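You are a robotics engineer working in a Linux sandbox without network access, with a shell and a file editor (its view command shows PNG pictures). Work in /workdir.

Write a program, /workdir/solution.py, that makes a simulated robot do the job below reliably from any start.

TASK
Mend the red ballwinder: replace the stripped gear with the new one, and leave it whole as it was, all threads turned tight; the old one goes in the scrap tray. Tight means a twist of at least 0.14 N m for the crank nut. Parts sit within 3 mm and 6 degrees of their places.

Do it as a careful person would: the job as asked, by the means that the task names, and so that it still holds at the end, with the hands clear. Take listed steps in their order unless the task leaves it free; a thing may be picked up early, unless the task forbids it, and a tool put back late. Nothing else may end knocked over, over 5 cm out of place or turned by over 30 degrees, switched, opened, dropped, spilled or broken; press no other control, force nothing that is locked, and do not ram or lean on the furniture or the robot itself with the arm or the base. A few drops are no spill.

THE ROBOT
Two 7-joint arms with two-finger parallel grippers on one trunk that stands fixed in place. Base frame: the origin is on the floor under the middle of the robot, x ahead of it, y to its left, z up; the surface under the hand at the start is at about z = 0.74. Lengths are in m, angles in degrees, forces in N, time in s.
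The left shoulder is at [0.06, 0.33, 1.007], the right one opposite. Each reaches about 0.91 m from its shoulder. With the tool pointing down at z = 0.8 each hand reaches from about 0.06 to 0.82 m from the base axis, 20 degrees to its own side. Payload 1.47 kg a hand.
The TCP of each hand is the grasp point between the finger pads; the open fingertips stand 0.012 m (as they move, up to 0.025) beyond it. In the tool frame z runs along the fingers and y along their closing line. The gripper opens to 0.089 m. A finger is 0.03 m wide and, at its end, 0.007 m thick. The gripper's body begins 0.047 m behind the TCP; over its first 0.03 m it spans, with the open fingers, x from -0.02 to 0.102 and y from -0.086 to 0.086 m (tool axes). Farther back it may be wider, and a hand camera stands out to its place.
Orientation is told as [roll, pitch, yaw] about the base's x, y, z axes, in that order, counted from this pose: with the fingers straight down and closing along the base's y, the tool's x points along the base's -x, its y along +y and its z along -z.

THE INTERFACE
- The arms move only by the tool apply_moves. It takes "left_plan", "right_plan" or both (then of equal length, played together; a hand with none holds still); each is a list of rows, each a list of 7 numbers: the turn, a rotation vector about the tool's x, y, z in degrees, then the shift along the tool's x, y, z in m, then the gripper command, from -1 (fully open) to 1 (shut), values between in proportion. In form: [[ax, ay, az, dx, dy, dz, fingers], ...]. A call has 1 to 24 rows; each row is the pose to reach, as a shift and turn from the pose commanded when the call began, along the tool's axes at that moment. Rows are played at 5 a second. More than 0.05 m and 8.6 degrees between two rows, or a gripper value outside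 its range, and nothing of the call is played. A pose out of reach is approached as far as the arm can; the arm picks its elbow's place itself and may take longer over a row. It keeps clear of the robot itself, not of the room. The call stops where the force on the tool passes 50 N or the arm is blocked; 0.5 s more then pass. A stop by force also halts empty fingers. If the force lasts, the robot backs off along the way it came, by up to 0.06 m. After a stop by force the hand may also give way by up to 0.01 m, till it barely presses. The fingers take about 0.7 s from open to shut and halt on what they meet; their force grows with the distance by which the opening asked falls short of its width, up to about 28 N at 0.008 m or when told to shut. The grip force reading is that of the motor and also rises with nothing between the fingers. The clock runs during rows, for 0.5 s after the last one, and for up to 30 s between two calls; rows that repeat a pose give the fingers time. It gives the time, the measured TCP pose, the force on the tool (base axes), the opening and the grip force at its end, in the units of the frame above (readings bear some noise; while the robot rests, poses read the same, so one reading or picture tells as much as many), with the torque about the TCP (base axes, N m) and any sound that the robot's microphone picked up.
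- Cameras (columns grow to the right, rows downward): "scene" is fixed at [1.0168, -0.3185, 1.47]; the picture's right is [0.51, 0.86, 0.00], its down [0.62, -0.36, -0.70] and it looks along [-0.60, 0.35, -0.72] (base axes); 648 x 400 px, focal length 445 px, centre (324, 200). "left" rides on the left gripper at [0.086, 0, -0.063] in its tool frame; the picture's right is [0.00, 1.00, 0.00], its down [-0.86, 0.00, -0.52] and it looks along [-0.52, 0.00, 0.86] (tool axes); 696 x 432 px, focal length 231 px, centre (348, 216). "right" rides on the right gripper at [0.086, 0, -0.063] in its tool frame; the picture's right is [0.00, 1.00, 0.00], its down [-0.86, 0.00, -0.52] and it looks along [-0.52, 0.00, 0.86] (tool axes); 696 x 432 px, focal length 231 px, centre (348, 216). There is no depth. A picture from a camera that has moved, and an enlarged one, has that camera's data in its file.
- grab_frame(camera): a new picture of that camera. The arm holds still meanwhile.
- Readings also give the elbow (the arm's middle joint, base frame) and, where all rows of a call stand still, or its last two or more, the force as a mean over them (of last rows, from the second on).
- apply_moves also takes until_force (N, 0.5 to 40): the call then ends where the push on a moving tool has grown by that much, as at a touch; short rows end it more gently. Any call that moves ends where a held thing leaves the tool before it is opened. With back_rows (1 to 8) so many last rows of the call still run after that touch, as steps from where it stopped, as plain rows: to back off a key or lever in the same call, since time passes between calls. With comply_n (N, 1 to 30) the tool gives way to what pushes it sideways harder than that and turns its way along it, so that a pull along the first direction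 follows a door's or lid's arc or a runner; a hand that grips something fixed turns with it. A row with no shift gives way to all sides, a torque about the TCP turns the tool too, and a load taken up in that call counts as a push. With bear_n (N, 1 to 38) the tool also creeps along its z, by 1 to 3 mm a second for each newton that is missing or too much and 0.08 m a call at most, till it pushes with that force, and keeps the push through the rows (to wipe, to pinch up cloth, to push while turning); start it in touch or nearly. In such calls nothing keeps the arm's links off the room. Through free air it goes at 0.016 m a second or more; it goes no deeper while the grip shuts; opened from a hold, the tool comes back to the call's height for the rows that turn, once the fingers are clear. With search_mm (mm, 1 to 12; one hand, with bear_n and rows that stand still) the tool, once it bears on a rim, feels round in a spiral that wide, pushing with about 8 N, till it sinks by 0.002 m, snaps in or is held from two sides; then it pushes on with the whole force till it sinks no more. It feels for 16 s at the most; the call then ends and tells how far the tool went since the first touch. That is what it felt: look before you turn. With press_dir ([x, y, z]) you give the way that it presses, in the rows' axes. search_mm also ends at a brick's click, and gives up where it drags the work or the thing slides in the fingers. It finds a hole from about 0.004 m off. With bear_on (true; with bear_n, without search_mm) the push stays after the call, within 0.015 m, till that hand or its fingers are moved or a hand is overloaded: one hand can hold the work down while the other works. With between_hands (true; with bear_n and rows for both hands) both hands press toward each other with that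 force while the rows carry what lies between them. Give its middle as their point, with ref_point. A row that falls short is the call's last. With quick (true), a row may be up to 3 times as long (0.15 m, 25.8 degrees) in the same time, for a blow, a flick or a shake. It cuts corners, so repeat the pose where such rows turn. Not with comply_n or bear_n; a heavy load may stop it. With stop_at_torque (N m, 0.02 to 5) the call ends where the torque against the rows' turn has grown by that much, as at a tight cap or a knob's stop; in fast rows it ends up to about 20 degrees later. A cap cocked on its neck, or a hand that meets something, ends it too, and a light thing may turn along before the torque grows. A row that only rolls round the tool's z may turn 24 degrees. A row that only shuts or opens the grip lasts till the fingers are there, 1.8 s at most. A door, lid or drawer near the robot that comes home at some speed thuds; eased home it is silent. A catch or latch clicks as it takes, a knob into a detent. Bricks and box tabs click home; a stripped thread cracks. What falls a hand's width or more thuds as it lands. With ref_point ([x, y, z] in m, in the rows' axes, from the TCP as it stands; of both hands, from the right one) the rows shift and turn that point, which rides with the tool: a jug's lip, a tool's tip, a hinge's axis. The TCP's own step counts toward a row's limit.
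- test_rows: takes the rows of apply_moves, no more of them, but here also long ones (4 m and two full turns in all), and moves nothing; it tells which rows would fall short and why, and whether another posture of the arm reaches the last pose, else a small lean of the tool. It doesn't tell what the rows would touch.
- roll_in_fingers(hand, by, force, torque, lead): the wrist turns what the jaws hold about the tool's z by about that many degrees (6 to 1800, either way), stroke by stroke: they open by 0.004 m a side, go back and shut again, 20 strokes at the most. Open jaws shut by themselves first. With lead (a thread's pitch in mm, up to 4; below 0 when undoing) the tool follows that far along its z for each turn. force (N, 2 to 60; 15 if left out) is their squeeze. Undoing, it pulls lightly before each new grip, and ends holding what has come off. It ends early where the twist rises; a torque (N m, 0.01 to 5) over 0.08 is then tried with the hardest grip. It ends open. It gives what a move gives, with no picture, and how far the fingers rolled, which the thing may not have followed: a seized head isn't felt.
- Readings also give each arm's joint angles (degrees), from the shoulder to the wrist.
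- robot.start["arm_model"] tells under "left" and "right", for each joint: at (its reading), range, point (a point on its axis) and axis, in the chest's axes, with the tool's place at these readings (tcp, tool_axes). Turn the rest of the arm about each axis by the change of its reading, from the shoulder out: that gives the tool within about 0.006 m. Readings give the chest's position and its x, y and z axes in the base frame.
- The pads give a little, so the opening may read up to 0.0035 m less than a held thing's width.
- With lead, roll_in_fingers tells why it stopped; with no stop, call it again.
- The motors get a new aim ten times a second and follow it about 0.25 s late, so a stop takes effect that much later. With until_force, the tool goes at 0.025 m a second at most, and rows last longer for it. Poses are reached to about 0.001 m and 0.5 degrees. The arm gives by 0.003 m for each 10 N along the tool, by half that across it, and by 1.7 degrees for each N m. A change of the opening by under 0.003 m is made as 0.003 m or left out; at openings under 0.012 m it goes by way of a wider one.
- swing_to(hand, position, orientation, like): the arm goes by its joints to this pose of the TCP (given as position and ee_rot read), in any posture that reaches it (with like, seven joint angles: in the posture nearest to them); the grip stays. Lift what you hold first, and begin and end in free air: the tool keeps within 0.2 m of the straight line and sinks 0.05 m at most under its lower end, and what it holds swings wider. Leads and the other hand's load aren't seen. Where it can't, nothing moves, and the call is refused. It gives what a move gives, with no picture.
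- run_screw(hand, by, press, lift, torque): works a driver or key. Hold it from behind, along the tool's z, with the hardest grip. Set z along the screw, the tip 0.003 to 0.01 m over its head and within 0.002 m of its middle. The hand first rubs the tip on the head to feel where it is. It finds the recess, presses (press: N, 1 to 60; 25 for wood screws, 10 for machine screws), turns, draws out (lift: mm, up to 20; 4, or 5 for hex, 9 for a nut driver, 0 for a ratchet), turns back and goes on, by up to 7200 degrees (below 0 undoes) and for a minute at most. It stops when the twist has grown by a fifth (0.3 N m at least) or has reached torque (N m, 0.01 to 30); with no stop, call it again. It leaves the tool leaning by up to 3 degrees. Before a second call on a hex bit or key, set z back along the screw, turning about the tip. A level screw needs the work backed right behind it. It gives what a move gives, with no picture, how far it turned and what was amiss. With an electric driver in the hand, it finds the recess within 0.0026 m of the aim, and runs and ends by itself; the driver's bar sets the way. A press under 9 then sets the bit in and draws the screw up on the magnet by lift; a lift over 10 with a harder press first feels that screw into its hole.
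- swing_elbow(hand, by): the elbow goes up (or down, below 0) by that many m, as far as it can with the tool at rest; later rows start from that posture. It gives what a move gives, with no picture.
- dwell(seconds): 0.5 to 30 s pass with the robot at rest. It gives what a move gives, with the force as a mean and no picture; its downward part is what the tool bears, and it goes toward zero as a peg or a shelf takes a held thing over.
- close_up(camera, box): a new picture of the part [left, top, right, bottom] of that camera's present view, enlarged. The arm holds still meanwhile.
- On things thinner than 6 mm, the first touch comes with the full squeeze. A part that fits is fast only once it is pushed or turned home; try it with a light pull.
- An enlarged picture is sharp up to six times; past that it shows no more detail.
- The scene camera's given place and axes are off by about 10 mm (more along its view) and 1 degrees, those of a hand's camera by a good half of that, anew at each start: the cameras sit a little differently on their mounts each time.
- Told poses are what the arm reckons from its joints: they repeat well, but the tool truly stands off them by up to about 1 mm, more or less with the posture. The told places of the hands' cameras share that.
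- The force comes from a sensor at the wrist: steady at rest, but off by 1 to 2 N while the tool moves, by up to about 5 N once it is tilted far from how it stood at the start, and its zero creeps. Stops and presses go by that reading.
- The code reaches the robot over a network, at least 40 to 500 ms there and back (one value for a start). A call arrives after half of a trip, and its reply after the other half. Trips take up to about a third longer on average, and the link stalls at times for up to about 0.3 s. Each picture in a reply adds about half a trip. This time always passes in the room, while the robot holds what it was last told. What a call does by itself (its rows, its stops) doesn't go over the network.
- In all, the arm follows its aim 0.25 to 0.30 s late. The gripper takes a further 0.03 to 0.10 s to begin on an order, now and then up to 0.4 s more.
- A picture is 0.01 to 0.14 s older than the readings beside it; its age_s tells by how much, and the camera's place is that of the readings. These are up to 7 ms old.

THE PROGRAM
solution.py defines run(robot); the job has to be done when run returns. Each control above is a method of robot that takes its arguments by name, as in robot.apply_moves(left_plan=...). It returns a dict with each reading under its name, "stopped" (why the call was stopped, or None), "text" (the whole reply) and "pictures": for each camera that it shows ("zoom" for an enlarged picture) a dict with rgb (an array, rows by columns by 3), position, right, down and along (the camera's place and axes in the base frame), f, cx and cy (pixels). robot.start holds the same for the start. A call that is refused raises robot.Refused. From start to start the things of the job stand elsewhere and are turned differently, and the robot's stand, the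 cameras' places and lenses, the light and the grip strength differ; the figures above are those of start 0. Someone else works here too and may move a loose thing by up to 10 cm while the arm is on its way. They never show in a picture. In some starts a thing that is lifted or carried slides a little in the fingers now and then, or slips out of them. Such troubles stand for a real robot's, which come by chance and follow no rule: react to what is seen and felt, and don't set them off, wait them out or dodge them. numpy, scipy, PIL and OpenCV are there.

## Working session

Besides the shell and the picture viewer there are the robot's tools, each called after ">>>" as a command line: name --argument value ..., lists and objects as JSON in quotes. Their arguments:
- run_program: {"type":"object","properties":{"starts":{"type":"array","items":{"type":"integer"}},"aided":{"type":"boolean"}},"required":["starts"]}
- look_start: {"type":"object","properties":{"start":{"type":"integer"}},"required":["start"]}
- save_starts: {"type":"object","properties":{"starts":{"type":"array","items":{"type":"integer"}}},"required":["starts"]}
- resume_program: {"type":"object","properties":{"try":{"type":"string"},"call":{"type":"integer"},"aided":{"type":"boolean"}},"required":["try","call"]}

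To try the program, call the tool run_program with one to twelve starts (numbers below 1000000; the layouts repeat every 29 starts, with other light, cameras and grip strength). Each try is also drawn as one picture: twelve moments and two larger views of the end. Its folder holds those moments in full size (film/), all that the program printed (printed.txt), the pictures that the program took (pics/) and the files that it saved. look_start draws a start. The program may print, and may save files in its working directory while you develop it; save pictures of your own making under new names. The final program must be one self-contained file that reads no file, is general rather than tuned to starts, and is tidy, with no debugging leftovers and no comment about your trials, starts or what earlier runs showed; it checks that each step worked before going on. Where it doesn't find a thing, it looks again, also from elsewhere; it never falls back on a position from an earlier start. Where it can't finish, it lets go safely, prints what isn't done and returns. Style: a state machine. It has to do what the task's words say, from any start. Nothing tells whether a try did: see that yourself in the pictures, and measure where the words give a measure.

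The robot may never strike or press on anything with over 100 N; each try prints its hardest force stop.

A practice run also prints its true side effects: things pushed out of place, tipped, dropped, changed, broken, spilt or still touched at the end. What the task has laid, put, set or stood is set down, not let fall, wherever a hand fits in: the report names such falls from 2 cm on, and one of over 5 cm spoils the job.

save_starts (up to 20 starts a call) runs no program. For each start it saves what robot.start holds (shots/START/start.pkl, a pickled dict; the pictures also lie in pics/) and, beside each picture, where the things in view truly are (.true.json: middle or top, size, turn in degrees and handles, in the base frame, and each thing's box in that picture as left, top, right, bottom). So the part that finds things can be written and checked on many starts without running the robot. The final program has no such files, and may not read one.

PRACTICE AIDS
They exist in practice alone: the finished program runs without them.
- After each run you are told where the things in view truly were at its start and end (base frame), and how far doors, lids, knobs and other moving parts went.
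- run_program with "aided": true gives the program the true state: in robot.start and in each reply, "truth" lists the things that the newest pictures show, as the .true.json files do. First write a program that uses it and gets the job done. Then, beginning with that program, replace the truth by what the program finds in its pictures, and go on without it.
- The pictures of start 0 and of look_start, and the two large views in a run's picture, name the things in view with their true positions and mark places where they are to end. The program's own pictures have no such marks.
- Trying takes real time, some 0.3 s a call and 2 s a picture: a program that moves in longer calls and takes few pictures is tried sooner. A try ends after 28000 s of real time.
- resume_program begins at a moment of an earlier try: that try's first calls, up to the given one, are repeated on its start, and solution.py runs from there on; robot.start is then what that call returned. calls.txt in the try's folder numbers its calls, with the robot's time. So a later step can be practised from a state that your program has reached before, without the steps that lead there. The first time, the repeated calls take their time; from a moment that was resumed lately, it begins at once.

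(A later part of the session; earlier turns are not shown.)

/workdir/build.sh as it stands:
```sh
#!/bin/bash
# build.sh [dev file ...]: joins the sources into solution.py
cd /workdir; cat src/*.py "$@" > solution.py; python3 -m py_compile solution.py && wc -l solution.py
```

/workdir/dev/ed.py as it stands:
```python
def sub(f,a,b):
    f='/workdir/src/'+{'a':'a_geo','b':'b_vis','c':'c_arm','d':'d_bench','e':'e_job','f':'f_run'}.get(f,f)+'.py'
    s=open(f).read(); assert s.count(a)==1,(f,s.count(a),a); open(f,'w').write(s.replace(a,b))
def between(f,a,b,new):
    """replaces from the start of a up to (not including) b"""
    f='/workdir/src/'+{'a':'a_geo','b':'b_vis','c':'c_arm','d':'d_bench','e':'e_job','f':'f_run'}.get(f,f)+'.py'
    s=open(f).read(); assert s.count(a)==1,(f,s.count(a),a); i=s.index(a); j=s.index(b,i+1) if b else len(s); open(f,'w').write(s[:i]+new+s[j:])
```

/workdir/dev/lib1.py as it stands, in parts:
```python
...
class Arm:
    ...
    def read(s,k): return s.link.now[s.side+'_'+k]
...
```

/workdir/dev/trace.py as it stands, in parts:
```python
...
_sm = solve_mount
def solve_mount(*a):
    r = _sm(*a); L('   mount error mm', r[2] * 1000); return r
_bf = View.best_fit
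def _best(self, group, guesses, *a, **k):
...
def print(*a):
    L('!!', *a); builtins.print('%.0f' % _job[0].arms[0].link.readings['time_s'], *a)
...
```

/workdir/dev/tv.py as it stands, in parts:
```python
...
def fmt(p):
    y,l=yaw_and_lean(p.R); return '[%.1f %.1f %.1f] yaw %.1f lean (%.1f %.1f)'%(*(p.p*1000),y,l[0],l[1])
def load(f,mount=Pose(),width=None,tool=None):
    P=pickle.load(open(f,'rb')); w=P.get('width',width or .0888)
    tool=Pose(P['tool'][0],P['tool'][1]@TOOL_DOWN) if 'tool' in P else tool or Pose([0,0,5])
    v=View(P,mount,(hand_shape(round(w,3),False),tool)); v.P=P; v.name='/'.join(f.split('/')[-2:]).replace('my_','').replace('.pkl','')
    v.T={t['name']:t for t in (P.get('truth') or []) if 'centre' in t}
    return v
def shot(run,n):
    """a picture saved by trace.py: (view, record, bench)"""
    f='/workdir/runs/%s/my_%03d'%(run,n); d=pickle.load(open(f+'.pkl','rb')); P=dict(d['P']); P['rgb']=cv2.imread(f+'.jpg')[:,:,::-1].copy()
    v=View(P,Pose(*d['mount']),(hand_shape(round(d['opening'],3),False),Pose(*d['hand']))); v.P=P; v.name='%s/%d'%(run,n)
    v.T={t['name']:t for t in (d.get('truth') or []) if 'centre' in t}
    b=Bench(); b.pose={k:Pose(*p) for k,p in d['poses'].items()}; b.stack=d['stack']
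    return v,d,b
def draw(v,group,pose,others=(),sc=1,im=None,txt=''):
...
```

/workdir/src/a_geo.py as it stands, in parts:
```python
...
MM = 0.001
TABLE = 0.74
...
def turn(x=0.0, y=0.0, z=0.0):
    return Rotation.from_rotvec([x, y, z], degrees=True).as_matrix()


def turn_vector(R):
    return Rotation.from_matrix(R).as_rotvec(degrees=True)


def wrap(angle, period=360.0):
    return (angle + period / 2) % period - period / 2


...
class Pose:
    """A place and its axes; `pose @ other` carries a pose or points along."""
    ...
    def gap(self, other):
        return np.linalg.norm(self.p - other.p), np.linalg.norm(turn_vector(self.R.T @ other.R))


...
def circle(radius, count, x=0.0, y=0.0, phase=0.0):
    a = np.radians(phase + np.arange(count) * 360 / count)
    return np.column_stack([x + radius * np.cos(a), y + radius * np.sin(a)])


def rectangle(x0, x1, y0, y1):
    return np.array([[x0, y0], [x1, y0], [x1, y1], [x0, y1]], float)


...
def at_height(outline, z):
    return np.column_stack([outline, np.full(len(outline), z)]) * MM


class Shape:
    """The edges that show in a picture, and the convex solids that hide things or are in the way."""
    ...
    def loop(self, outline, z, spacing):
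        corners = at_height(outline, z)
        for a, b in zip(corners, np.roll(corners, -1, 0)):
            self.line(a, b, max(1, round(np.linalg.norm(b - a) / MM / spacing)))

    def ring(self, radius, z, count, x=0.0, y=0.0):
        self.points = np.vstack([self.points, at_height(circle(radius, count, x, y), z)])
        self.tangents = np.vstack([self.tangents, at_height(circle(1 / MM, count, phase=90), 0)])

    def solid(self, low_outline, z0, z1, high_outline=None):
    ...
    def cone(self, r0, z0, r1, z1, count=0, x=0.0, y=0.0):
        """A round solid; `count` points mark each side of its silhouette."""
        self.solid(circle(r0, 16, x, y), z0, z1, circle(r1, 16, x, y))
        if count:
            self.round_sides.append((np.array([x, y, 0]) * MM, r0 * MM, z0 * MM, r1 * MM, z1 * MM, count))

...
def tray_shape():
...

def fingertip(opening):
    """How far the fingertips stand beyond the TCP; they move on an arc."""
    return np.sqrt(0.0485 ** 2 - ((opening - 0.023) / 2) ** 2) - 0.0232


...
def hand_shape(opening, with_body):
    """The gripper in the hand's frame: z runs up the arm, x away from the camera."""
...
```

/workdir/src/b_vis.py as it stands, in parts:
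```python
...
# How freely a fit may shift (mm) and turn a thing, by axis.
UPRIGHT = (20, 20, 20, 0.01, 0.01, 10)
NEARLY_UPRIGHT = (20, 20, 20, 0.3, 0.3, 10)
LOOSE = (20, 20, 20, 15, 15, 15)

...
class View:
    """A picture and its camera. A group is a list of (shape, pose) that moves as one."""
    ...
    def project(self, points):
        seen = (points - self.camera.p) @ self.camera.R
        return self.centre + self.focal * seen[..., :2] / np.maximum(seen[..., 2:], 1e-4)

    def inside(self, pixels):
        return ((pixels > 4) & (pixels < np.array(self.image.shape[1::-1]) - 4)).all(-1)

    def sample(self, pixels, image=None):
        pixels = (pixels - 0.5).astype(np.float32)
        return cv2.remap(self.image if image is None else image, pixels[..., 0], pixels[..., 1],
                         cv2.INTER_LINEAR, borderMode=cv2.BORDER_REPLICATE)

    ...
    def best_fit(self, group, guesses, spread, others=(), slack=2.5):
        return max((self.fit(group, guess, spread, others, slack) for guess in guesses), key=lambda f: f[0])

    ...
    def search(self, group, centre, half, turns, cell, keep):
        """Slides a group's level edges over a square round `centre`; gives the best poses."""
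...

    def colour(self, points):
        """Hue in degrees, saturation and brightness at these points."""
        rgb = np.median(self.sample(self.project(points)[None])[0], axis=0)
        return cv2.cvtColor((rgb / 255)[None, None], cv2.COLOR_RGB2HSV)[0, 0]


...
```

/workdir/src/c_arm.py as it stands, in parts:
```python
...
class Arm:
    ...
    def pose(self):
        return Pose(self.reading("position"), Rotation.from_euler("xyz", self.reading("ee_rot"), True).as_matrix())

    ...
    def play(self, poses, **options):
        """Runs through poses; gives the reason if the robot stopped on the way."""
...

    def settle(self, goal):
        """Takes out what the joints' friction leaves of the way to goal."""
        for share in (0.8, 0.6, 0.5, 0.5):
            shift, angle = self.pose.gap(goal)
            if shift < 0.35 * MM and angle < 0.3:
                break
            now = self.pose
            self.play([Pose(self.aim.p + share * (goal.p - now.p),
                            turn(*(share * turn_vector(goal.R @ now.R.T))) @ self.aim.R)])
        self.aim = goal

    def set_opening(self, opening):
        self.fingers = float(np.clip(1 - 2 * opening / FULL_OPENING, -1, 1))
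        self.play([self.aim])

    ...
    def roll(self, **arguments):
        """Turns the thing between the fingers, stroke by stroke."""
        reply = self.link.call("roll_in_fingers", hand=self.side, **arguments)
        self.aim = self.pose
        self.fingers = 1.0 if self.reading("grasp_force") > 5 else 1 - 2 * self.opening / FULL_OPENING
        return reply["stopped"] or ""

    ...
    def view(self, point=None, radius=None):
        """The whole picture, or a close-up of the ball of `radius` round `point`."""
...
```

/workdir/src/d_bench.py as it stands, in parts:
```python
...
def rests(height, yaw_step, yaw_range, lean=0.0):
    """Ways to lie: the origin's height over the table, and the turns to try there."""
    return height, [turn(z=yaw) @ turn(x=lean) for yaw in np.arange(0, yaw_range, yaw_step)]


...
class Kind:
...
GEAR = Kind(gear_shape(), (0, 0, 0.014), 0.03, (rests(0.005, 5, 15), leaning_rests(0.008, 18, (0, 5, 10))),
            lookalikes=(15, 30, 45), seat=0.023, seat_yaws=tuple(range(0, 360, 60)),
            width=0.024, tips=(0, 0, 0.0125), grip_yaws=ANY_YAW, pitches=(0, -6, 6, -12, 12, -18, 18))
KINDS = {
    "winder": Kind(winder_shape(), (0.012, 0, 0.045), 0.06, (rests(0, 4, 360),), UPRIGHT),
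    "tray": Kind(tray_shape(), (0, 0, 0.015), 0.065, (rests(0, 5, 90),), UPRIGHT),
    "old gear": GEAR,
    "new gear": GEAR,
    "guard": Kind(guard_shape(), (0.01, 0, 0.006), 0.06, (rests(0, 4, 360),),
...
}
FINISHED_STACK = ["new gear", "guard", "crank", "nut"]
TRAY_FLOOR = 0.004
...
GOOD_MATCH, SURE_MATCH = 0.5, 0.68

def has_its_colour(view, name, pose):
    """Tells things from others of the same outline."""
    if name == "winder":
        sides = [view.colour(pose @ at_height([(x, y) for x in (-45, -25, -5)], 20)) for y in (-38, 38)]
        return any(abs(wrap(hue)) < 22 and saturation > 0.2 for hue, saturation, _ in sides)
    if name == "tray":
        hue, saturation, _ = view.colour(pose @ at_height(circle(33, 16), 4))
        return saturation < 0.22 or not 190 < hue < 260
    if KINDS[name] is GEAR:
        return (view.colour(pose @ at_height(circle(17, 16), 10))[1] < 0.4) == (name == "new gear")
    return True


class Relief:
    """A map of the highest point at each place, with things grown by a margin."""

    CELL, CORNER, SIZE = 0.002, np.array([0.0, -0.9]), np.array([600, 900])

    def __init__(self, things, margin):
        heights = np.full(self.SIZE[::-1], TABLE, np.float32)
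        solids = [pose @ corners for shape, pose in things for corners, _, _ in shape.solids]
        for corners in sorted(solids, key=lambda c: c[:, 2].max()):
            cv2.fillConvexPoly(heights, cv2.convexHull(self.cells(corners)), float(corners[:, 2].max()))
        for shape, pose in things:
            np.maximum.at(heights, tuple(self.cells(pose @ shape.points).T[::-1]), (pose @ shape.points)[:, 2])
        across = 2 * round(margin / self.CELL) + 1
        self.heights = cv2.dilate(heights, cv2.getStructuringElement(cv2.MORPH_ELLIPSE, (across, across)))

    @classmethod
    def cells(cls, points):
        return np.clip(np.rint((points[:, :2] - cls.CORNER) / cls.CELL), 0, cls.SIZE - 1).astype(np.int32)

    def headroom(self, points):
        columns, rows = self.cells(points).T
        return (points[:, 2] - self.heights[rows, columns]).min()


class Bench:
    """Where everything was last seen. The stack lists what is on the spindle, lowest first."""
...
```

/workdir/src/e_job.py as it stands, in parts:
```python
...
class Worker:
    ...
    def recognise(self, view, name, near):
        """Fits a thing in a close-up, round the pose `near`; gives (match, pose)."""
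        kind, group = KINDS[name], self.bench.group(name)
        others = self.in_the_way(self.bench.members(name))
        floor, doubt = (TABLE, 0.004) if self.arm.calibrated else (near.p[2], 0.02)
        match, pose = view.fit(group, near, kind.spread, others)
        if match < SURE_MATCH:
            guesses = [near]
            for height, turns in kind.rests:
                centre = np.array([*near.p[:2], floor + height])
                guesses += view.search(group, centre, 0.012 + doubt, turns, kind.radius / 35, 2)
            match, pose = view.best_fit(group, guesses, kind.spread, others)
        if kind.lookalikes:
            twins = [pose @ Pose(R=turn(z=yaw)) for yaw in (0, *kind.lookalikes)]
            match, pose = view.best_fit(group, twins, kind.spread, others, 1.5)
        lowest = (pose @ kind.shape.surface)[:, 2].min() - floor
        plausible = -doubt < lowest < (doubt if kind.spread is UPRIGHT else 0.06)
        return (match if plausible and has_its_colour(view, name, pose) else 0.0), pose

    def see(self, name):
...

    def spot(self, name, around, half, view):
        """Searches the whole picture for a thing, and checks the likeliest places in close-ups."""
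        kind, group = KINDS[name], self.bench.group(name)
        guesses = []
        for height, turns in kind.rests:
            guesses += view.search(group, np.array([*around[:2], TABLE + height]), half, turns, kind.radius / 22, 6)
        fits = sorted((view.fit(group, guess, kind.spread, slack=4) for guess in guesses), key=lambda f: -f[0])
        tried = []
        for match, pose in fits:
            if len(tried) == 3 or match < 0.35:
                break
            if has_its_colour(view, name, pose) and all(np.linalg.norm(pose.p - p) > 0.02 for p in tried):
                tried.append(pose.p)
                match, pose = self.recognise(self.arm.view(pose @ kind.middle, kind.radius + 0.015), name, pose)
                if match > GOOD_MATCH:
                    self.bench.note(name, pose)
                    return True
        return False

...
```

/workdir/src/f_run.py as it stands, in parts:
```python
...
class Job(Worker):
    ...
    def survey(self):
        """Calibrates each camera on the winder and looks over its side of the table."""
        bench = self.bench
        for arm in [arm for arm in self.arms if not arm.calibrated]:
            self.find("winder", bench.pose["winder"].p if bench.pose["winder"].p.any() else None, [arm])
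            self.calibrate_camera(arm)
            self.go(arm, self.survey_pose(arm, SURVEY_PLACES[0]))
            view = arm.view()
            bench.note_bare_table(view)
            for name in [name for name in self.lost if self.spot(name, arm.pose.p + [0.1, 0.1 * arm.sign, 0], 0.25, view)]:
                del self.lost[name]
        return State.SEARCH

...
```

View /tmp/m.png

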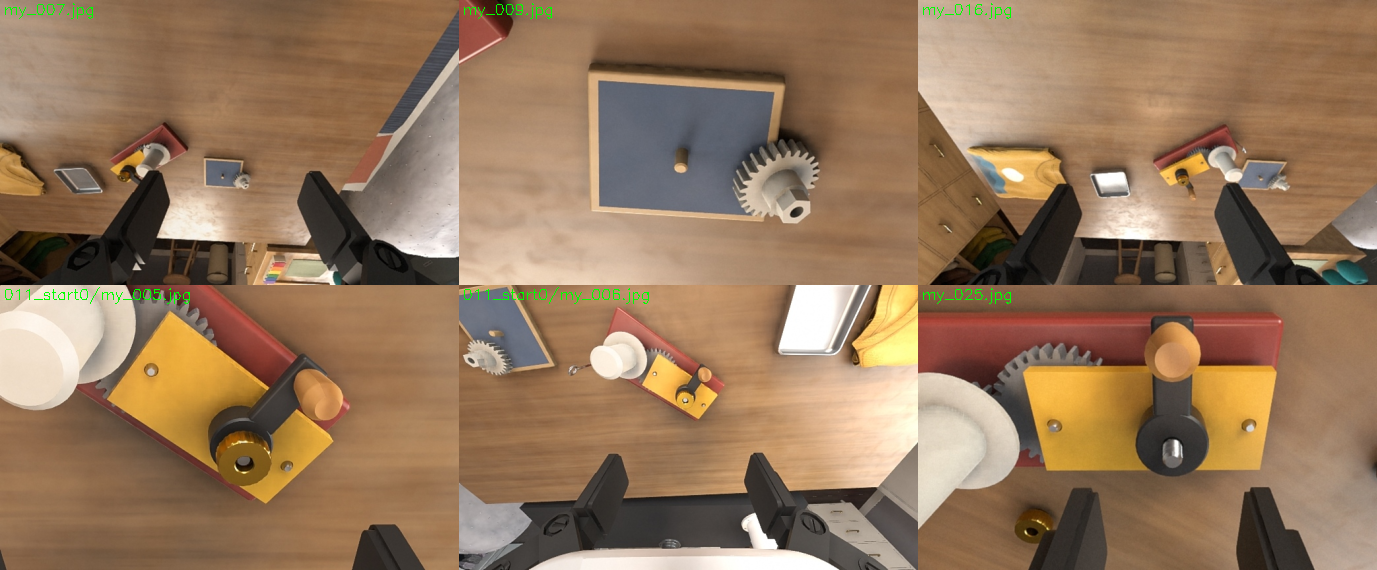

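```bash
cd /workdir && cat > dev/t14.py <<'E'
exec(open('/workdir/dev/tv.py').read())
import os
rows={'scrap tray':[],'repair board':[]}; ims=[]
def lr(rgb): return np.log((rgb[2]+5)/(rgb[0]+5))
def do(v,T,tag):
    for n in rows:
        if n not in T: continue
        t=T[n]; pose=Pose([*t['centre'][:2],TABLE],turn(z=t['yaw']))
        if not v.inside(v.project(pose@at_height(circle(75,8),0))).all(): continue
        g=[(KINDS['tray'].shape,Pose())]
        gs=v.search(g,pose.p,0.03,KINDS['tray'].rests[0][1],0.002,3); m,p=v.best_fit(g,gs,UPRIGHT,slack=4)
        if m<0.4: continue
        inner=np.median(v.sample(v.project(p@at_height(circle(28,16),4))[None])[0],0)
        sq=lambda r,z: np.vstack([np.linspace(a,b,7)[1:-1] for a,b in zip(at_height(rectangle(-r,r,-r,r),z),np.roll(at_height(rectangle(-r,r,-r,r),z),-1,0))])
        rim=np.median(v.sample(v.project(p@sq(48,20))[None])[0],0); out=np.median(v.sample(v.project(p@sq(85,0))[None])[0],0)
        rows[n].append((tag,m,p.p[2]-TABLE,lr(inner),lr(rim),lr(out),np.log(inner.mean()/out.mean())))
for s in range(29):
    st=pickle.load(open(f'/workdir/shots/{s}/start.pkl','rb')); T={}
    for f in glob.glob(f'/workdir/shots/{s}/pics/*.true.json'):
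        T.update({t['name']:t for t in json.load(open(f))['things'] if 'centre' in t})
    if 'repair board' in T and 'new gear' in T: print(s,'peg dist %.0f'%(1000*np.hypot(*(np.array(T['repair board']['centre'])-T['new gear']['centre'])[:2])),end='; ')
    for c in ('left','right'):
        do(View(st['pictures'][c],Pose(),(hand_shape(.089,False),Pose(st[c+'_position']))),T,f'{s}{c[0]}')
for f in glob.glob('/workdir/runs/010_*/my_over_*.pkl'):
    v=load(f); do(v,v.T,v.name)
for n in rows:
    print('\n',n)
    for r in rows[n]: print('  %-26s m %.2f z %.3f inner %.2f rim %.2f table %.2f  bright %.2f | in-rim %.2f in-table %.2f'%(*r,r[3]-r[4],r[3]-r[5]))
E
python3 dev/t14.py
```

```text
1 peg dist 76; 4 peg dist 40; 7 peg dist 54; 11 peg dist 65; 12 peg dist 74; 15 peg dist 36; 18 peg dist 43; 19 peg dist 47; 20 peg dist 61; 23 peg dist 60; 
 scrap tray
  0l                         m 0.89 z -0.020 inner -0.07 rim -0.11 table -0.60  bright 0.25 | in-rim 0.04 in-table 0.54
  0r                         m 0.88 z -0.001 inner 0.01 rim -0.01 table -0.52  bright 0.51 | in-rim 0.01 in-table 0.52
  2l                         m 0.88 z -0.014 inner 0.07 rim 0.00 table -0.46  bright 0.22 | in-rim 0.07 in-table 0.53
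  2r                         m 0.80 z -0.003 inner 0.04 rim -0.08 table -0.48  bright 0.52 | in-rim 0.12 in-table 0.52
  7l                         m 0.90 z -0.008 inner -0.07 rim -0.09 table -0.57  bright 0.22 | in-rim 0.01 in-table 0.49
  7r                         m 0.88 z -0.009 inner -0.05 rim -0.10 table -0.43  bright 0.30 | in-rim 0.05 in-table 0.38
  9l                         m 0.89 z -0.015 inner -0.18 rim -0.21 table -0.70  bright 0.27 | in-rim 0.03 in-table 0.52
  9r                         m 0.88 z 0.008 inner -0.08 rim -0.16 table -0.58  bright 0.52 | in-rim 0.08 in-table 0.50
  11l                        m 0.90 z -0.018 inner -0.17 rim -0.19 table -0.74  bright 0.19 | in-rim 0.02 in-table 0.56
  11r                        m 0.89 z 0.003 inner 0.03 rim 0.06 table -0.34  bright 0.52 | in-rim -0.03 in-table 0.37
  12l                        m 0.88 z -0.004 inner -0.16 rim -0.21 table -0.65  bright 0.20 | in-rim 0.05 in-table 0.49
  12r                        m 0.90 z -0.023 inner 0.02 rim 0.01 table -0.48  bright 0.55 | in-rim 0.02 in-table 0.50
  13l                        m 0.70 z -0.009 inner -0.16 rim -0.20 table -0.59  bright 0.34 | in-rim 0.03 in-table 0.43
  13r                        m 0.81 z 0.007 inner -0.14 rim -0.23 table -0.62  bright 0.32 | in-rim 0.09 in-table 0.48
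  17l                        m 0.80 z 0.010 inner -0.15 rim -0.13 table -0.65  bright 0.24 | in-rim -0.01 in-table 0.50
  17r                        m 0.89 z -0.017 inner -0.02 rim -0.10 table -0.66  bright 0.25 | in-rim 0.08 in-table 0.64
  18l                        m 0.89 z -0.008 inner -0.14 rim -0.21 table -0.60  bright 0.13 | in-rim 0.07 in-table 0.47
  18r                        m 0.88 z -0.001 inner -0.00 rim -0.04 table -0.36  bright 0.22 | in-rim 0.04 in-table 0.36
  19l                        m 0.89 z -0.006 inner -0.18 rim -0.20 table -0.59  bright 0.29 | in-rim 0.02 in-table 0.41
  19r                        m 0.88 z -0.010 inner -0.01 rim -0.12 table -0.51  bright 0.50 | in-rim 0.11 in-table 0.50
  20l                        m 0.89 z -0.013 inner -0.07 rim -0.10 table -0.65  bright 0.19 | in-rim 0.03 in-table 0.57
  20r                        m 0.87 z -0.009 inner -0.11 rim -0.16 table -0.68  bright 0.31 | in-rim 0.05 in-table 0.57
  21l                        m 0.84 z -0.016 inner 0.06 rim 0.03 table -0.50  bright 0.29 | in-rim 0.04 in-table 0.57
  21r                        m 0.89 z -0.004 inner -0.01 rim 0.01 table -0.48  bright 0.33 | in-rim -0.03 in-table 0.47
  25l                        m 0.88 z -0.021 inner -0.08 rim -0.15 table -0.63  bright 0.22 | in-rim 0.06 in-table 0.55
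  25r                        m 0.90 z -0.007 inner -0.00 rim -0.12 table -0.47  bright 0.48 | in-rim 0.11 in-table 0.47
  26l                        m 0.84 z 0.008 inner -0.14 rim -0.18 table -0.63  bright 0.23 | in-rim 0.04 in-table 0.49
  26r                        m 0.89 z -0.015 inner 0.00 rim -0.02 table -0.45  bright 0.42 | in-rim 0.02 in-table 0.45
  28l                        m 0.86 z 0.003 inner -0.03 rim -0.02 table -0.53  bright 0.31 | in-rim -0.00 in-table 0.50
  28r                        m 0.86 z -0.007 inner 0.02 rim -0.01 table -0.50  bright 0.53 | in-rim 0.02 in-table 0.52
  010_start25/over_right     m 0.90 z -0.010 inner 0.00 rim -0.08 table -0.53  bright 0.49 | in-rim 0.08 in-table 0.53
  010_start25/over_left      m 0.86 z 0.000 inner -0.14 rim -0.24 table -0.57  bright 0.07 | in-rim 0.10 in-table 0.43
  010_start16/over_right     m 0.88 z -0.010 inner -0.06 rim -0.11 table -0.36  bright 0.37 | in-rim 0.06 in-table 0.30
  010_start16/over_left      m 0.89 z -0.004 inner -0.21 rim -0.21 table -0.57  bright 0.12 | in-rim -0.01 in-table 0.35
  010_start6/over_right      m 0.91 z -0.002 inner -0.10 rim -0.17 table -0.58  bright 0.62 | in-rim 0.07 in-table 0.48
  010_start6/over_left       m 0.90 z -0.013 inner -0.03 rim -0.07 table -0.58  bright 0.25 | in-rim 0.03 in-table 0.55
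  010_start28/over_right     m 0.90 z -0.002 inner -0.00 rim 0.01 table -0.24  bright 0.32 | in-rim -0.01 in-table 0.24
  010_start28/over_left      m 0.88 z 0.002 inner -0.04 rim -0.01 table -0.53  bright 0.41 | in-rim -0.03 in-table 0.49
  010_start10/over_right     m 0.85 z -0.006 inner 0.01 rim -0.05 table -0.42  bright 0.62 | in-rim 0.06 in-table 0.43
  010_start10/over_left      m 0.89 z -0.014 inner -0.02 rim -0.07 table -0.53  bright 0.20 | in-rim 0.05 in-table 0.51
  010_start3/over_right      m 0.81 z 0.000 inner -0.00 rim -0.17 table -0.66  bright 0.59 | in-rim 0.16 in-table 0.66
  010_start3/over_left       m 0.88 z -0.002 inner -0.06 rim -0.06 table -0.56  bright 0.47 | in-rim -0.01 in-table 0.50
  010_start8/over_right      m 0.90 z -0.005 inner 0.00 rim -0.06 table -0.43  bright 0.61 | in-rim 0.06 in-table 0.43
  010_start8/over_left       m 0.89 z -0.011 inner -0.14 rim -0.17 table -0.58  bright 0.01 | in-rim 0.03 in-table 0.44
  010_start1/over_right      m 0.89 z -0.014 inner -0.02 rim -0.09 table -0.55  bright 0.54 | in-rim 0.07 in-table 0.52
  010_start1/over_left       m 0.87 z -0.002 inner -0.01 rim -0.10 table -0.55  bright 0.18 | in-rim 0.09 in-table 0.53

 repair board
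  1l                         m 0.86 z -0.003 inner 0.22 rim -0.32 table -0.52  bright -0.08 | in-rim 0.53 in-table 0.73
  1r                         m 0.82 z -0.007 inner 0.12 rim -0.28 table -0.62  bright 0.18 | in-rim 0.40 in-table 0.74
  4l                         m 0.82 z 0.001 inner 0.26 rim -0.11 table -0.40  bright -0.21 | in-rim 0.37 in-table 0.65
  4r                         m 0.84 z -0.005 inner 0.23 rim -0.22 table -0.47  bright 0.02 | in-rim 0.45 in-table 0.70
  7l                         m 0.85 z -0.001 inner 0.17 rim -0.28 table -0.47  bright -0.12 | in-rim 0.45 in-table 0.64
  7r                         m 0.83 z -0.001 inner 0.02 rim -0.35 table -0.62  bright 0.08 | in-rim 0.36 in-table 0.63
  11l                        m 0.85 z -0.002 inner 0.04 rim -0.31 table -0.66  bright -0.06 | in-rim 0.35 in-table 0.70
  11r                        m 0.71 z 0.008 inner 0.16 rim -0.21 table -0.34  bright 0.04 | in-rim 0.37 in-table 0.50
  12l                        m 0.84 z -0.009 inner 0.10 rim -0.33 table -0.66  bright -0.06 | in-rim 0.43 in-table 0.76
  12r                        m 0.85 z -0.005 inner 0.16 rim -0.34 table -0.58  bright 0.07 | in-rim 0.49 in-table 0.74
  15l                        m 0.84 z -0.004 inner 0.27 rim -0.19 table -0.43  bright -0.11 | in-rim 0.46 in-table 0.70
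  15r                        m 0.81 z 0.013 inner 0.14 rim 0.01 table -0.53  bright 0.06 | in-rim 0.13 in-table 0.67
  18l                        m 0.87 z 0.008 inner 0.08 rim -0.18 table -0.53  bright -0.09 | in-rim 0.26 in-table 0.61
  18r                        m 0.74 z 0.011 inner 0.09 rim -0.30 table -0.65  bright 0.16 | in-rim 0.38 in-table 0.74
  19l                        m 0.84 z 0.001 inner 0.08 rim -0.24 table -0.46  bright -0.30 | in-rim 0.33 in-table 0.54
  19r                        m 0.82 z 0.002 inner 0.12 rim -0.27 table -0.61  bright -0.03 | in-rim 0.38 in-table 0.73
  20l                        m 0.87 z -0.004 inner 0.12 rim -0.15 table -0.64  bright -0.09 | in-rim 0.27 in-table 0.76
  20r                        m 0.86 z -0.000 inner 0.06 rim -0.36 table -0.71  bright 0.06 | in-rim 0.42 in-table 0.77
  23l                        m 0.82 z 0.006 inner 0.32 rim -0.04 table -0.36  bright -0.14 | in-rim 0.36 in-table 0.68
  23r                        m 0.81 z 0.016 inner 0.15 rim -0.22 table -0.54  bright 0.06 | in-rim 0.36 in-table 0.69
  010_start25/over_right     m 0.85 z 0.006 inner 0.11 rim -0.30 table -0.67  bright 0.09 | in-rim 0.41 in-table 0.78
  010_start25/over_left      m 0.85 z -0.005 inner 0.24 rim -0.22 table -0.54  bright -0.25 | in-rim 0.45 in-table 0.78
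  010_start16/over_right     m 0.87 z 0.002 inner -0.06 rim -0.19 table -0.54  bright 0.10 | in-rim 0.14 in-table 0.48
  010_start16/over_left      m 0.85 z 0.007 inner 0.18 rim -0.01 table -0.39  bright -0.24 | in-rim 0.19 in-table 0.57
  010_start6/over_left       m 0.84 z 0.001 inner 0.28 rim 0.00 table -0.51  bright -0.12 | in-rim 0.27 in-table 0.79
  010_start28/over_right     m 0.87 z 0.005 inner 0.21 rim -0.19 table -0.58  bright -0.01 | in-rim 0.41 in-table 0.79
  010_start28/over_left      m 0.84 z 0.005 inner 0.02 rim -0.10 table -0.54  bright 0.19 | in-rim 0.12 in-table 0.56
  010_start10/over_right     m 0.82 z 0.010 inner 0.13 rim -0.05 table -0.55  bright 0.10 | in-rim 0.18 in-table 0.68
  010_start10/over_left      m 0.83 z 0.001 inner 0.25 rim -0.26 table -0.42  bright -0.21 | in-rim 0.50 in-table 0.67
  010_start3/over_right      m 0.85 z 0.006 inner 0.19 rim -0.26 table -0.65  bright -0.03 | in-rim 0.45 in-table 0.84
  010_start3/over_left       m 0.88 z 0.011 inner 0.13 rim -0.18 table -0.62  bright 0.17 | in-rim 0.32 in-table 0.75
  010_start8/over_right      m 0.73 z 0.010 inner 0.13 rim -0.26 table -0.62  bright 0.13 | in-rim 0.38 in-table 0.75
  010_start8/over_left       m 0.81 z 0.003 inner 0.16 rim -0.42 table -0.46  bright -0.21 | in-rim 0.58 in-table 0.61
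  010_start1/over_left       m 0.83 z -0.005 inner 0.28 rim -0.40 table -0.59  bright 0.02 | in-rim 0.68 in-table 0.87
```

```bash
cd /workdir && cat > dev/t15.py <<'E'
exec(open('/workdir/dev/tv.py').read())
v,d,b=shot('011_start8',9)
def board(o=55,i=49,h=8,pr=4,ph=23):
    s=Shape(); s.solid(rectangle(-o,o,-o,o),0,h); s.loop(rectangle(-o,o,-o,o),h,4); s.loop(rectangle(-i,i,-i,i),h,4); s.cone(pr,h,pr,ph,12); s.ring(pr,ph,16); return s
oth=[(GEAR.shape,b.pose['new gear'])]
P=Pose([.716,.152,TABLE],turn(z=86)); best=[]
for o in (54,54.5,55):
  for i in (48,49,50):
    for pr,ph in ((3.5,23),(4,23),(3.5,22)):
        g=[(board(o,i,8,pr,ph),Pose())]
        m,p=v.best_fit(g,v.search(g,P.p,0.02,KINDS['tray'].rests[0][1],0.002,2),(20,20,.05,.01,.01,10),oth); best.append((m,o,i,pr,ph,fmt(p),g,p))
best.sort(key=lambda x:-x[0])
for x in best[:6]: print(x[:6])
cv2.imwrite('/tmp/m.png',draw(v,best[0][6],best[0][7],oth,2))
E
python3 dev/t15.py
```

```text
(np.float64(0.7999778499539776), 54, 49, 3.5, 22, '[730.1 145.7 740.0] yaw 86.1 lean (0.0 0.0)')
(np.float64(0.7962751799740365), 54, 49, 3.5, 23, '[730.1 145.7 740.0] yaw 86.1 lean (0.0 0.0)')
(np.float64(0.7634526023965362), 54.5, 49, 3.5, 22, '[730.3 145.7 740.0] yaw 86.1 lean (0.0 0.0)')
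(np.float64(0.7604670561467394), 54.5, 49, 3.5, 23, '[730.3 145.7 740.0] yaw 86.1 lean (0.0 0.0)')
(np.float64(0.7602277912158656), 54, 49, 4, 23, '[730.1 145.7 740.0] yaw 86.1 lean (0.0 0.0)')
(np.float64(0.7241175095967238), 54.5, 49, 4, 23, '[730.3 145.7 740.0] yaw 86.1 lean (0.0 0.0)')
```

View /tmp/m.png

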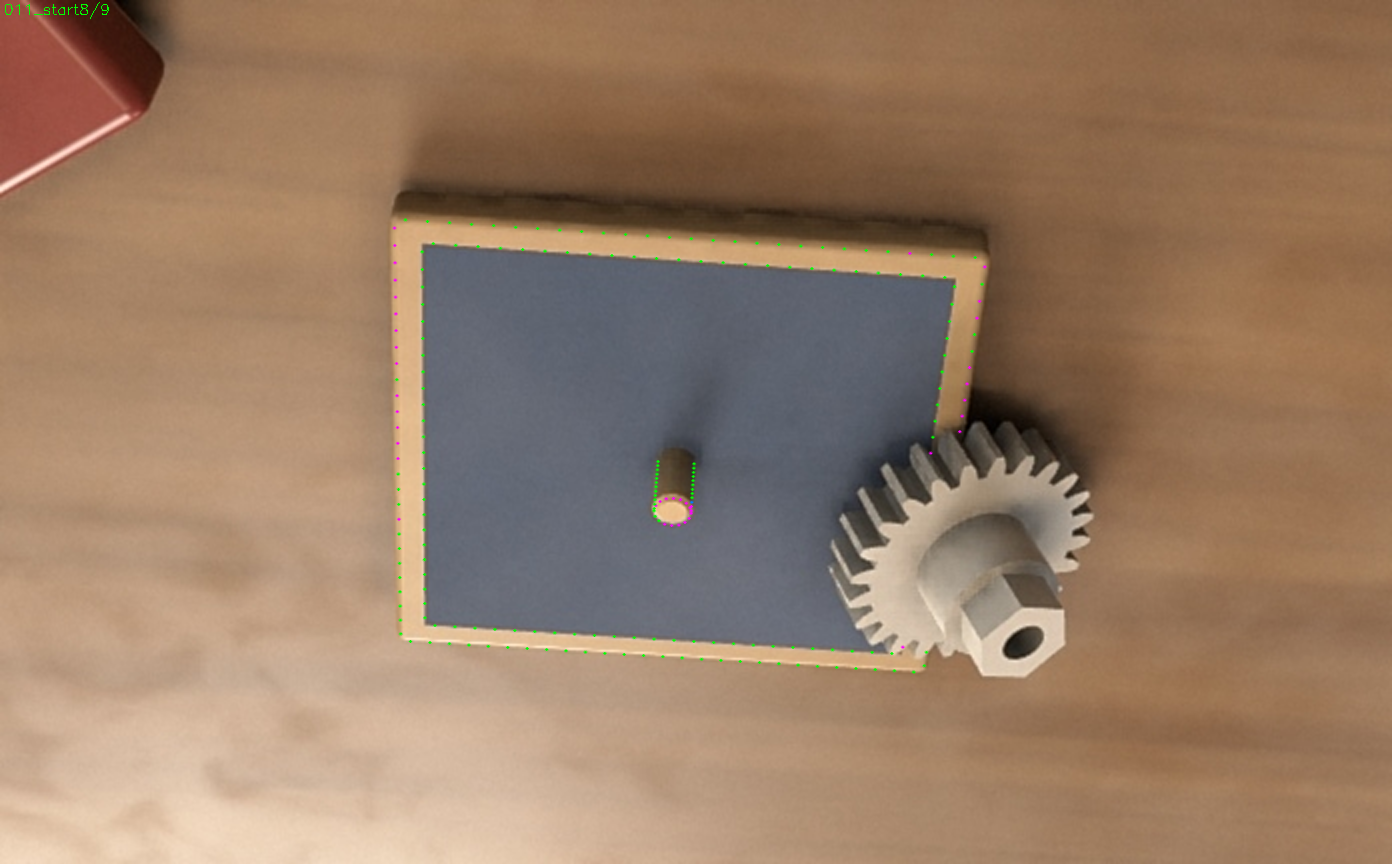

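```bash
cd /workdir && python3 - <<'E'
import sys; sys.path.insert(0,'/workdir/dev')
from ed import *
sub('a','''def fingertip(opening):''','''def board_shape():
    s = Shape()
    s.solid(rectangle(-55, 55, -55, 55), 0, 8)
    s.loop(rectangle(-49, 49, -49, 49), 8, 3)
    s.cone(3.5, 8, 3.5, 23, 12)
    s.ring(3, 23, 16)
    return s


def fingertip(opening):''')
sub('b','NEARLY_UPRIGHT = (20, 20, 20, 0.3, 0.3, 10)\n','')
sub('b','UPRIGHT = (20, 20, 20, 0.01, 0.01, 10)\n','ON_TABLE = (20, 20, 0.01, 0.01, 0.01, 10)\nUPRIGHT = (20, 20, 20, 0.01, 0.01, 10)\n')
between('b','    def colour(self, points):','\n\ndef solve_mount','''    def colours(self, points):
        """Hues in degrees, saturations and brightnesses at these points."""
        return cv2.cvtColor(self.sample(self.project(points)[None]) / 255, cv2.COLOR_RGB2HSV)[0].T
''')
between('d','def has_its_colour(','class Relief','''def has_its_colour(view, name, pose):
    """The winder is red, the new gear grey and the old one brown."""
    if name == "winder":
        hue, saturation, _ = view.colours(pose @ at_height([(x, y) for x in range(-45, 60, 8) for y in (-38, 38)], 20))
        return np.mean((np.abs(wrap(hue)) < 20) & (saturation > 0.2)) > 0.2
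    if KINDS[name] is GEAR:
        return (np.median(view.colours(pose @ at_height(circle(17, 16), 10))[1]) < 0.4) == (name == "new gear")
    return True


''')
sub('d','''    "tray": Kind(tray_shape(), (0, 0, 0.015), 0.065, (rests(0, 5, 90),), UPRIGHT),
''','''    "tray": Kind(tray_shape(), (0, 0, 0.015), 0.065, (rests(0, 5, 90),), ON_TABLE),
    "board": Kind(board_shape(), (0, 0, 0.01), 0.07, (rests(0, 5, 90),), ON_TABLE),
''')
sub('d','FINISHED_STACK = [','RIVALS = {"tray": "board", "board": "tray"}\nFINISHED_STACK = [')
sub('e','''        plausible = -doubt < lowest < (doubt if kind.spread is UPRIGHT else 0.06)
        return (match if plausible and has_its_colour(view, name, pose) else 0.0), pose
''','''        return match * (-doubt < lowest < (doubt if name == "winder" else 0.06)), pose
''')
sub('e','''                match, pose = self.recognise(self.arm.view(pose @ kind.middle, kind.radius + 0.015), name, pose)
                if match > GOOD_MATCH:
''','''                close_up = self.arm.view(pose @ kind.middle, kind.radius + 0.015)
                match, pose = self.recognise(close_up, name, pose)
                rival = self.recognise(close_up, RIVALS[name], pose)[0] if name in RIVALS else 0
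                if match > max(GOOD_MATCH, rival) and has_its_colour(close_up, name, pose):
''')
sub('f','''            for name in [name for name in self.lost if self.spot(name, arm.pose.p + [0.1, 0.1 * arm.sign, 0], 0.25, view)]:
                del self.lost[name]
''','''            for name in ("new gear", "board", "tray"):
                if name not in bench.pose and self.spot(name, arm.pose.p + [0.15, 0.12 * arm.sign, 0], 0.25, view):
                    self.lost.pop(name, None)
''')
between('c','    def settle(self, goal):','    def set_opening','''    def settle(self, goal, point=(0, 0, -0.025)):
        """Takes out what the joints' friction leaves of the way to goal, judged at a point of the hand."""
        for attempt in range(8):
            now = self.pose
            miss, angle = goal @ point - now @ point, now.gap(goal)[1]
            if np.hypot(*miss[:2]) < (0.3 + 0.04 * attempt) * MM and abs(miss[2]) < 0.8 * MM and angle < 1:
                break
            R = turn(*(0.5 * turn_vector(goal.R @ now.R.T))) @ self.aim.R if angle > 0.7 else self.aim.R
            self.play([Pose(self.aim @ point + 0.8 * miss - R @ point, R)])

''')
E
grep -n "settle" src/*.py; ./build.sh dev/trace.py; cat > dev/t16.py <<'E'
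exec(open('/workdir/dev/tv.py').read())
class A: calibrated=True
class W(Worker):
    def __init__(s): s.bench=Bench(); s.arm=A(); s.held=None; s.part=None
for run,n in (('011_start8',7),('011_start8',16),('011_start8',9)):
    v,d,b=shot(run,n); w=W(); w.bench=b; b.pose.pop('tray',None)
    for c in ([.73,.146],[.756,-.281]):
        if n==9 and c[1]<0: continue
        print(run,n,c,[(k,round(w.recognise(v,k,Pose([*c,TABLE],turn(z=90)))[0],2)) for k in ('tray','board')])
E
python3 dev/t16.py
```

```text
src/c_arm.py:122:    def settle(self, goal, point=(0, 0, -0.025)):
src/f_run.py:141:        arm.settle(hand)
src/f_run.py:195:        self.arm.settle(hand)
src/f_run.py:329:        arm.settle(entry)
1540 solution.py
011_start8 7 [0.73, 0.146] [('tray', np.float64(0.8)), ('board', np.float64(0.82))]
011_start8 7 [0.756, -0.281] [('tray', np.float64(0.74)), ('board', np.float64(0.71))]
011_start8 16 [0.73, 0.146] [('tray', np.float64(0.81)), ('board', np.float64(0.79))]
011_start8 16 [0.756, -0.281] [('tray', np.float64(0.76)), ('board', np.float64(0.69))]
011_start8 9 [0.73, 0.146] [('tray', np.float64(0.71)), ('board', np.float64(0.84))]
```

```bash
cd /workdir && python3 - <<'E'
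import sys; sys.path.insert(0,'/workdir/dev')
from ed import *
sub('d','RIVALS = {"tray": "board", "board": "tray"}\n','')
sub('d','''    return True


class Relief''','''    return True


def shows_peg(view, board):
    """The board has a wooden peg in the middle of its blue mat; the tray is of one colour."""
    peg, mat = (np.median(view.sample(view.project(board @ at_height(circle(radius, 12), z))[None])[0], axis=0) + 5
                for radius, z in ((1.5, 21), (22, 8)))
    return peg[0] / peg[2] > 1.3 * mat[0] / mat[2]


class Relief''')
sub('e','''                rival = self.recognise(close_up, RIVALS[name], pose)[0] if name in RIVALS else 0
                if match > max(GOOD_MATCH, rival) and has_its_colour(close_up, name, pose):
''','''                mistaken = name in ("tray", "board") and self.tray_or_board(close_up, pose) != name
                if match > GOOD_MATCH and has_its_colour(close_up, name, pose) and not mistaken:
''')
sub('e','''    def spot(self, name''','''    def tray_or_board(self, view, near):
        match, board = self.recognise(view, "board", near)
        return "board" if match + 0.15 * shows_peg(view, board) > self.recognise(view, "tray", near)[0] else "tray"

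    def spot(self, name''')
E
cat >> dev/t16.py <<'E'
        print('   ',w.tray_or_board(v,Pose([*c,TABLE],turn(z=90))))
E
python3 dev/t16.py; ./build.sh dev/trace.py
```

```text
011_start8 7 [0.73, 0.146] [('tray', np.float64(0.8)), ('board', np.float64(0.82))]
    board
011_start8 7 [0.756, -0.281] [('tray', np.float64(0.74)), ('board', np.float64(0.71))]
    tray
011_start8 16 [0.73, 0.146] [('tray', np.float64(0.81)), ('board', np.float64(0.79))]
    board
011_start8 16 [0.756, -0.281] [('tray', np.float64(0.76)), ('board', np.float64(0.69))]
    tray
011_start8 9 [0.73, 0.146] [('tray', np.float64(0.71)), ('board', np.float64(0.84))]
    board
1550 solution.py
```

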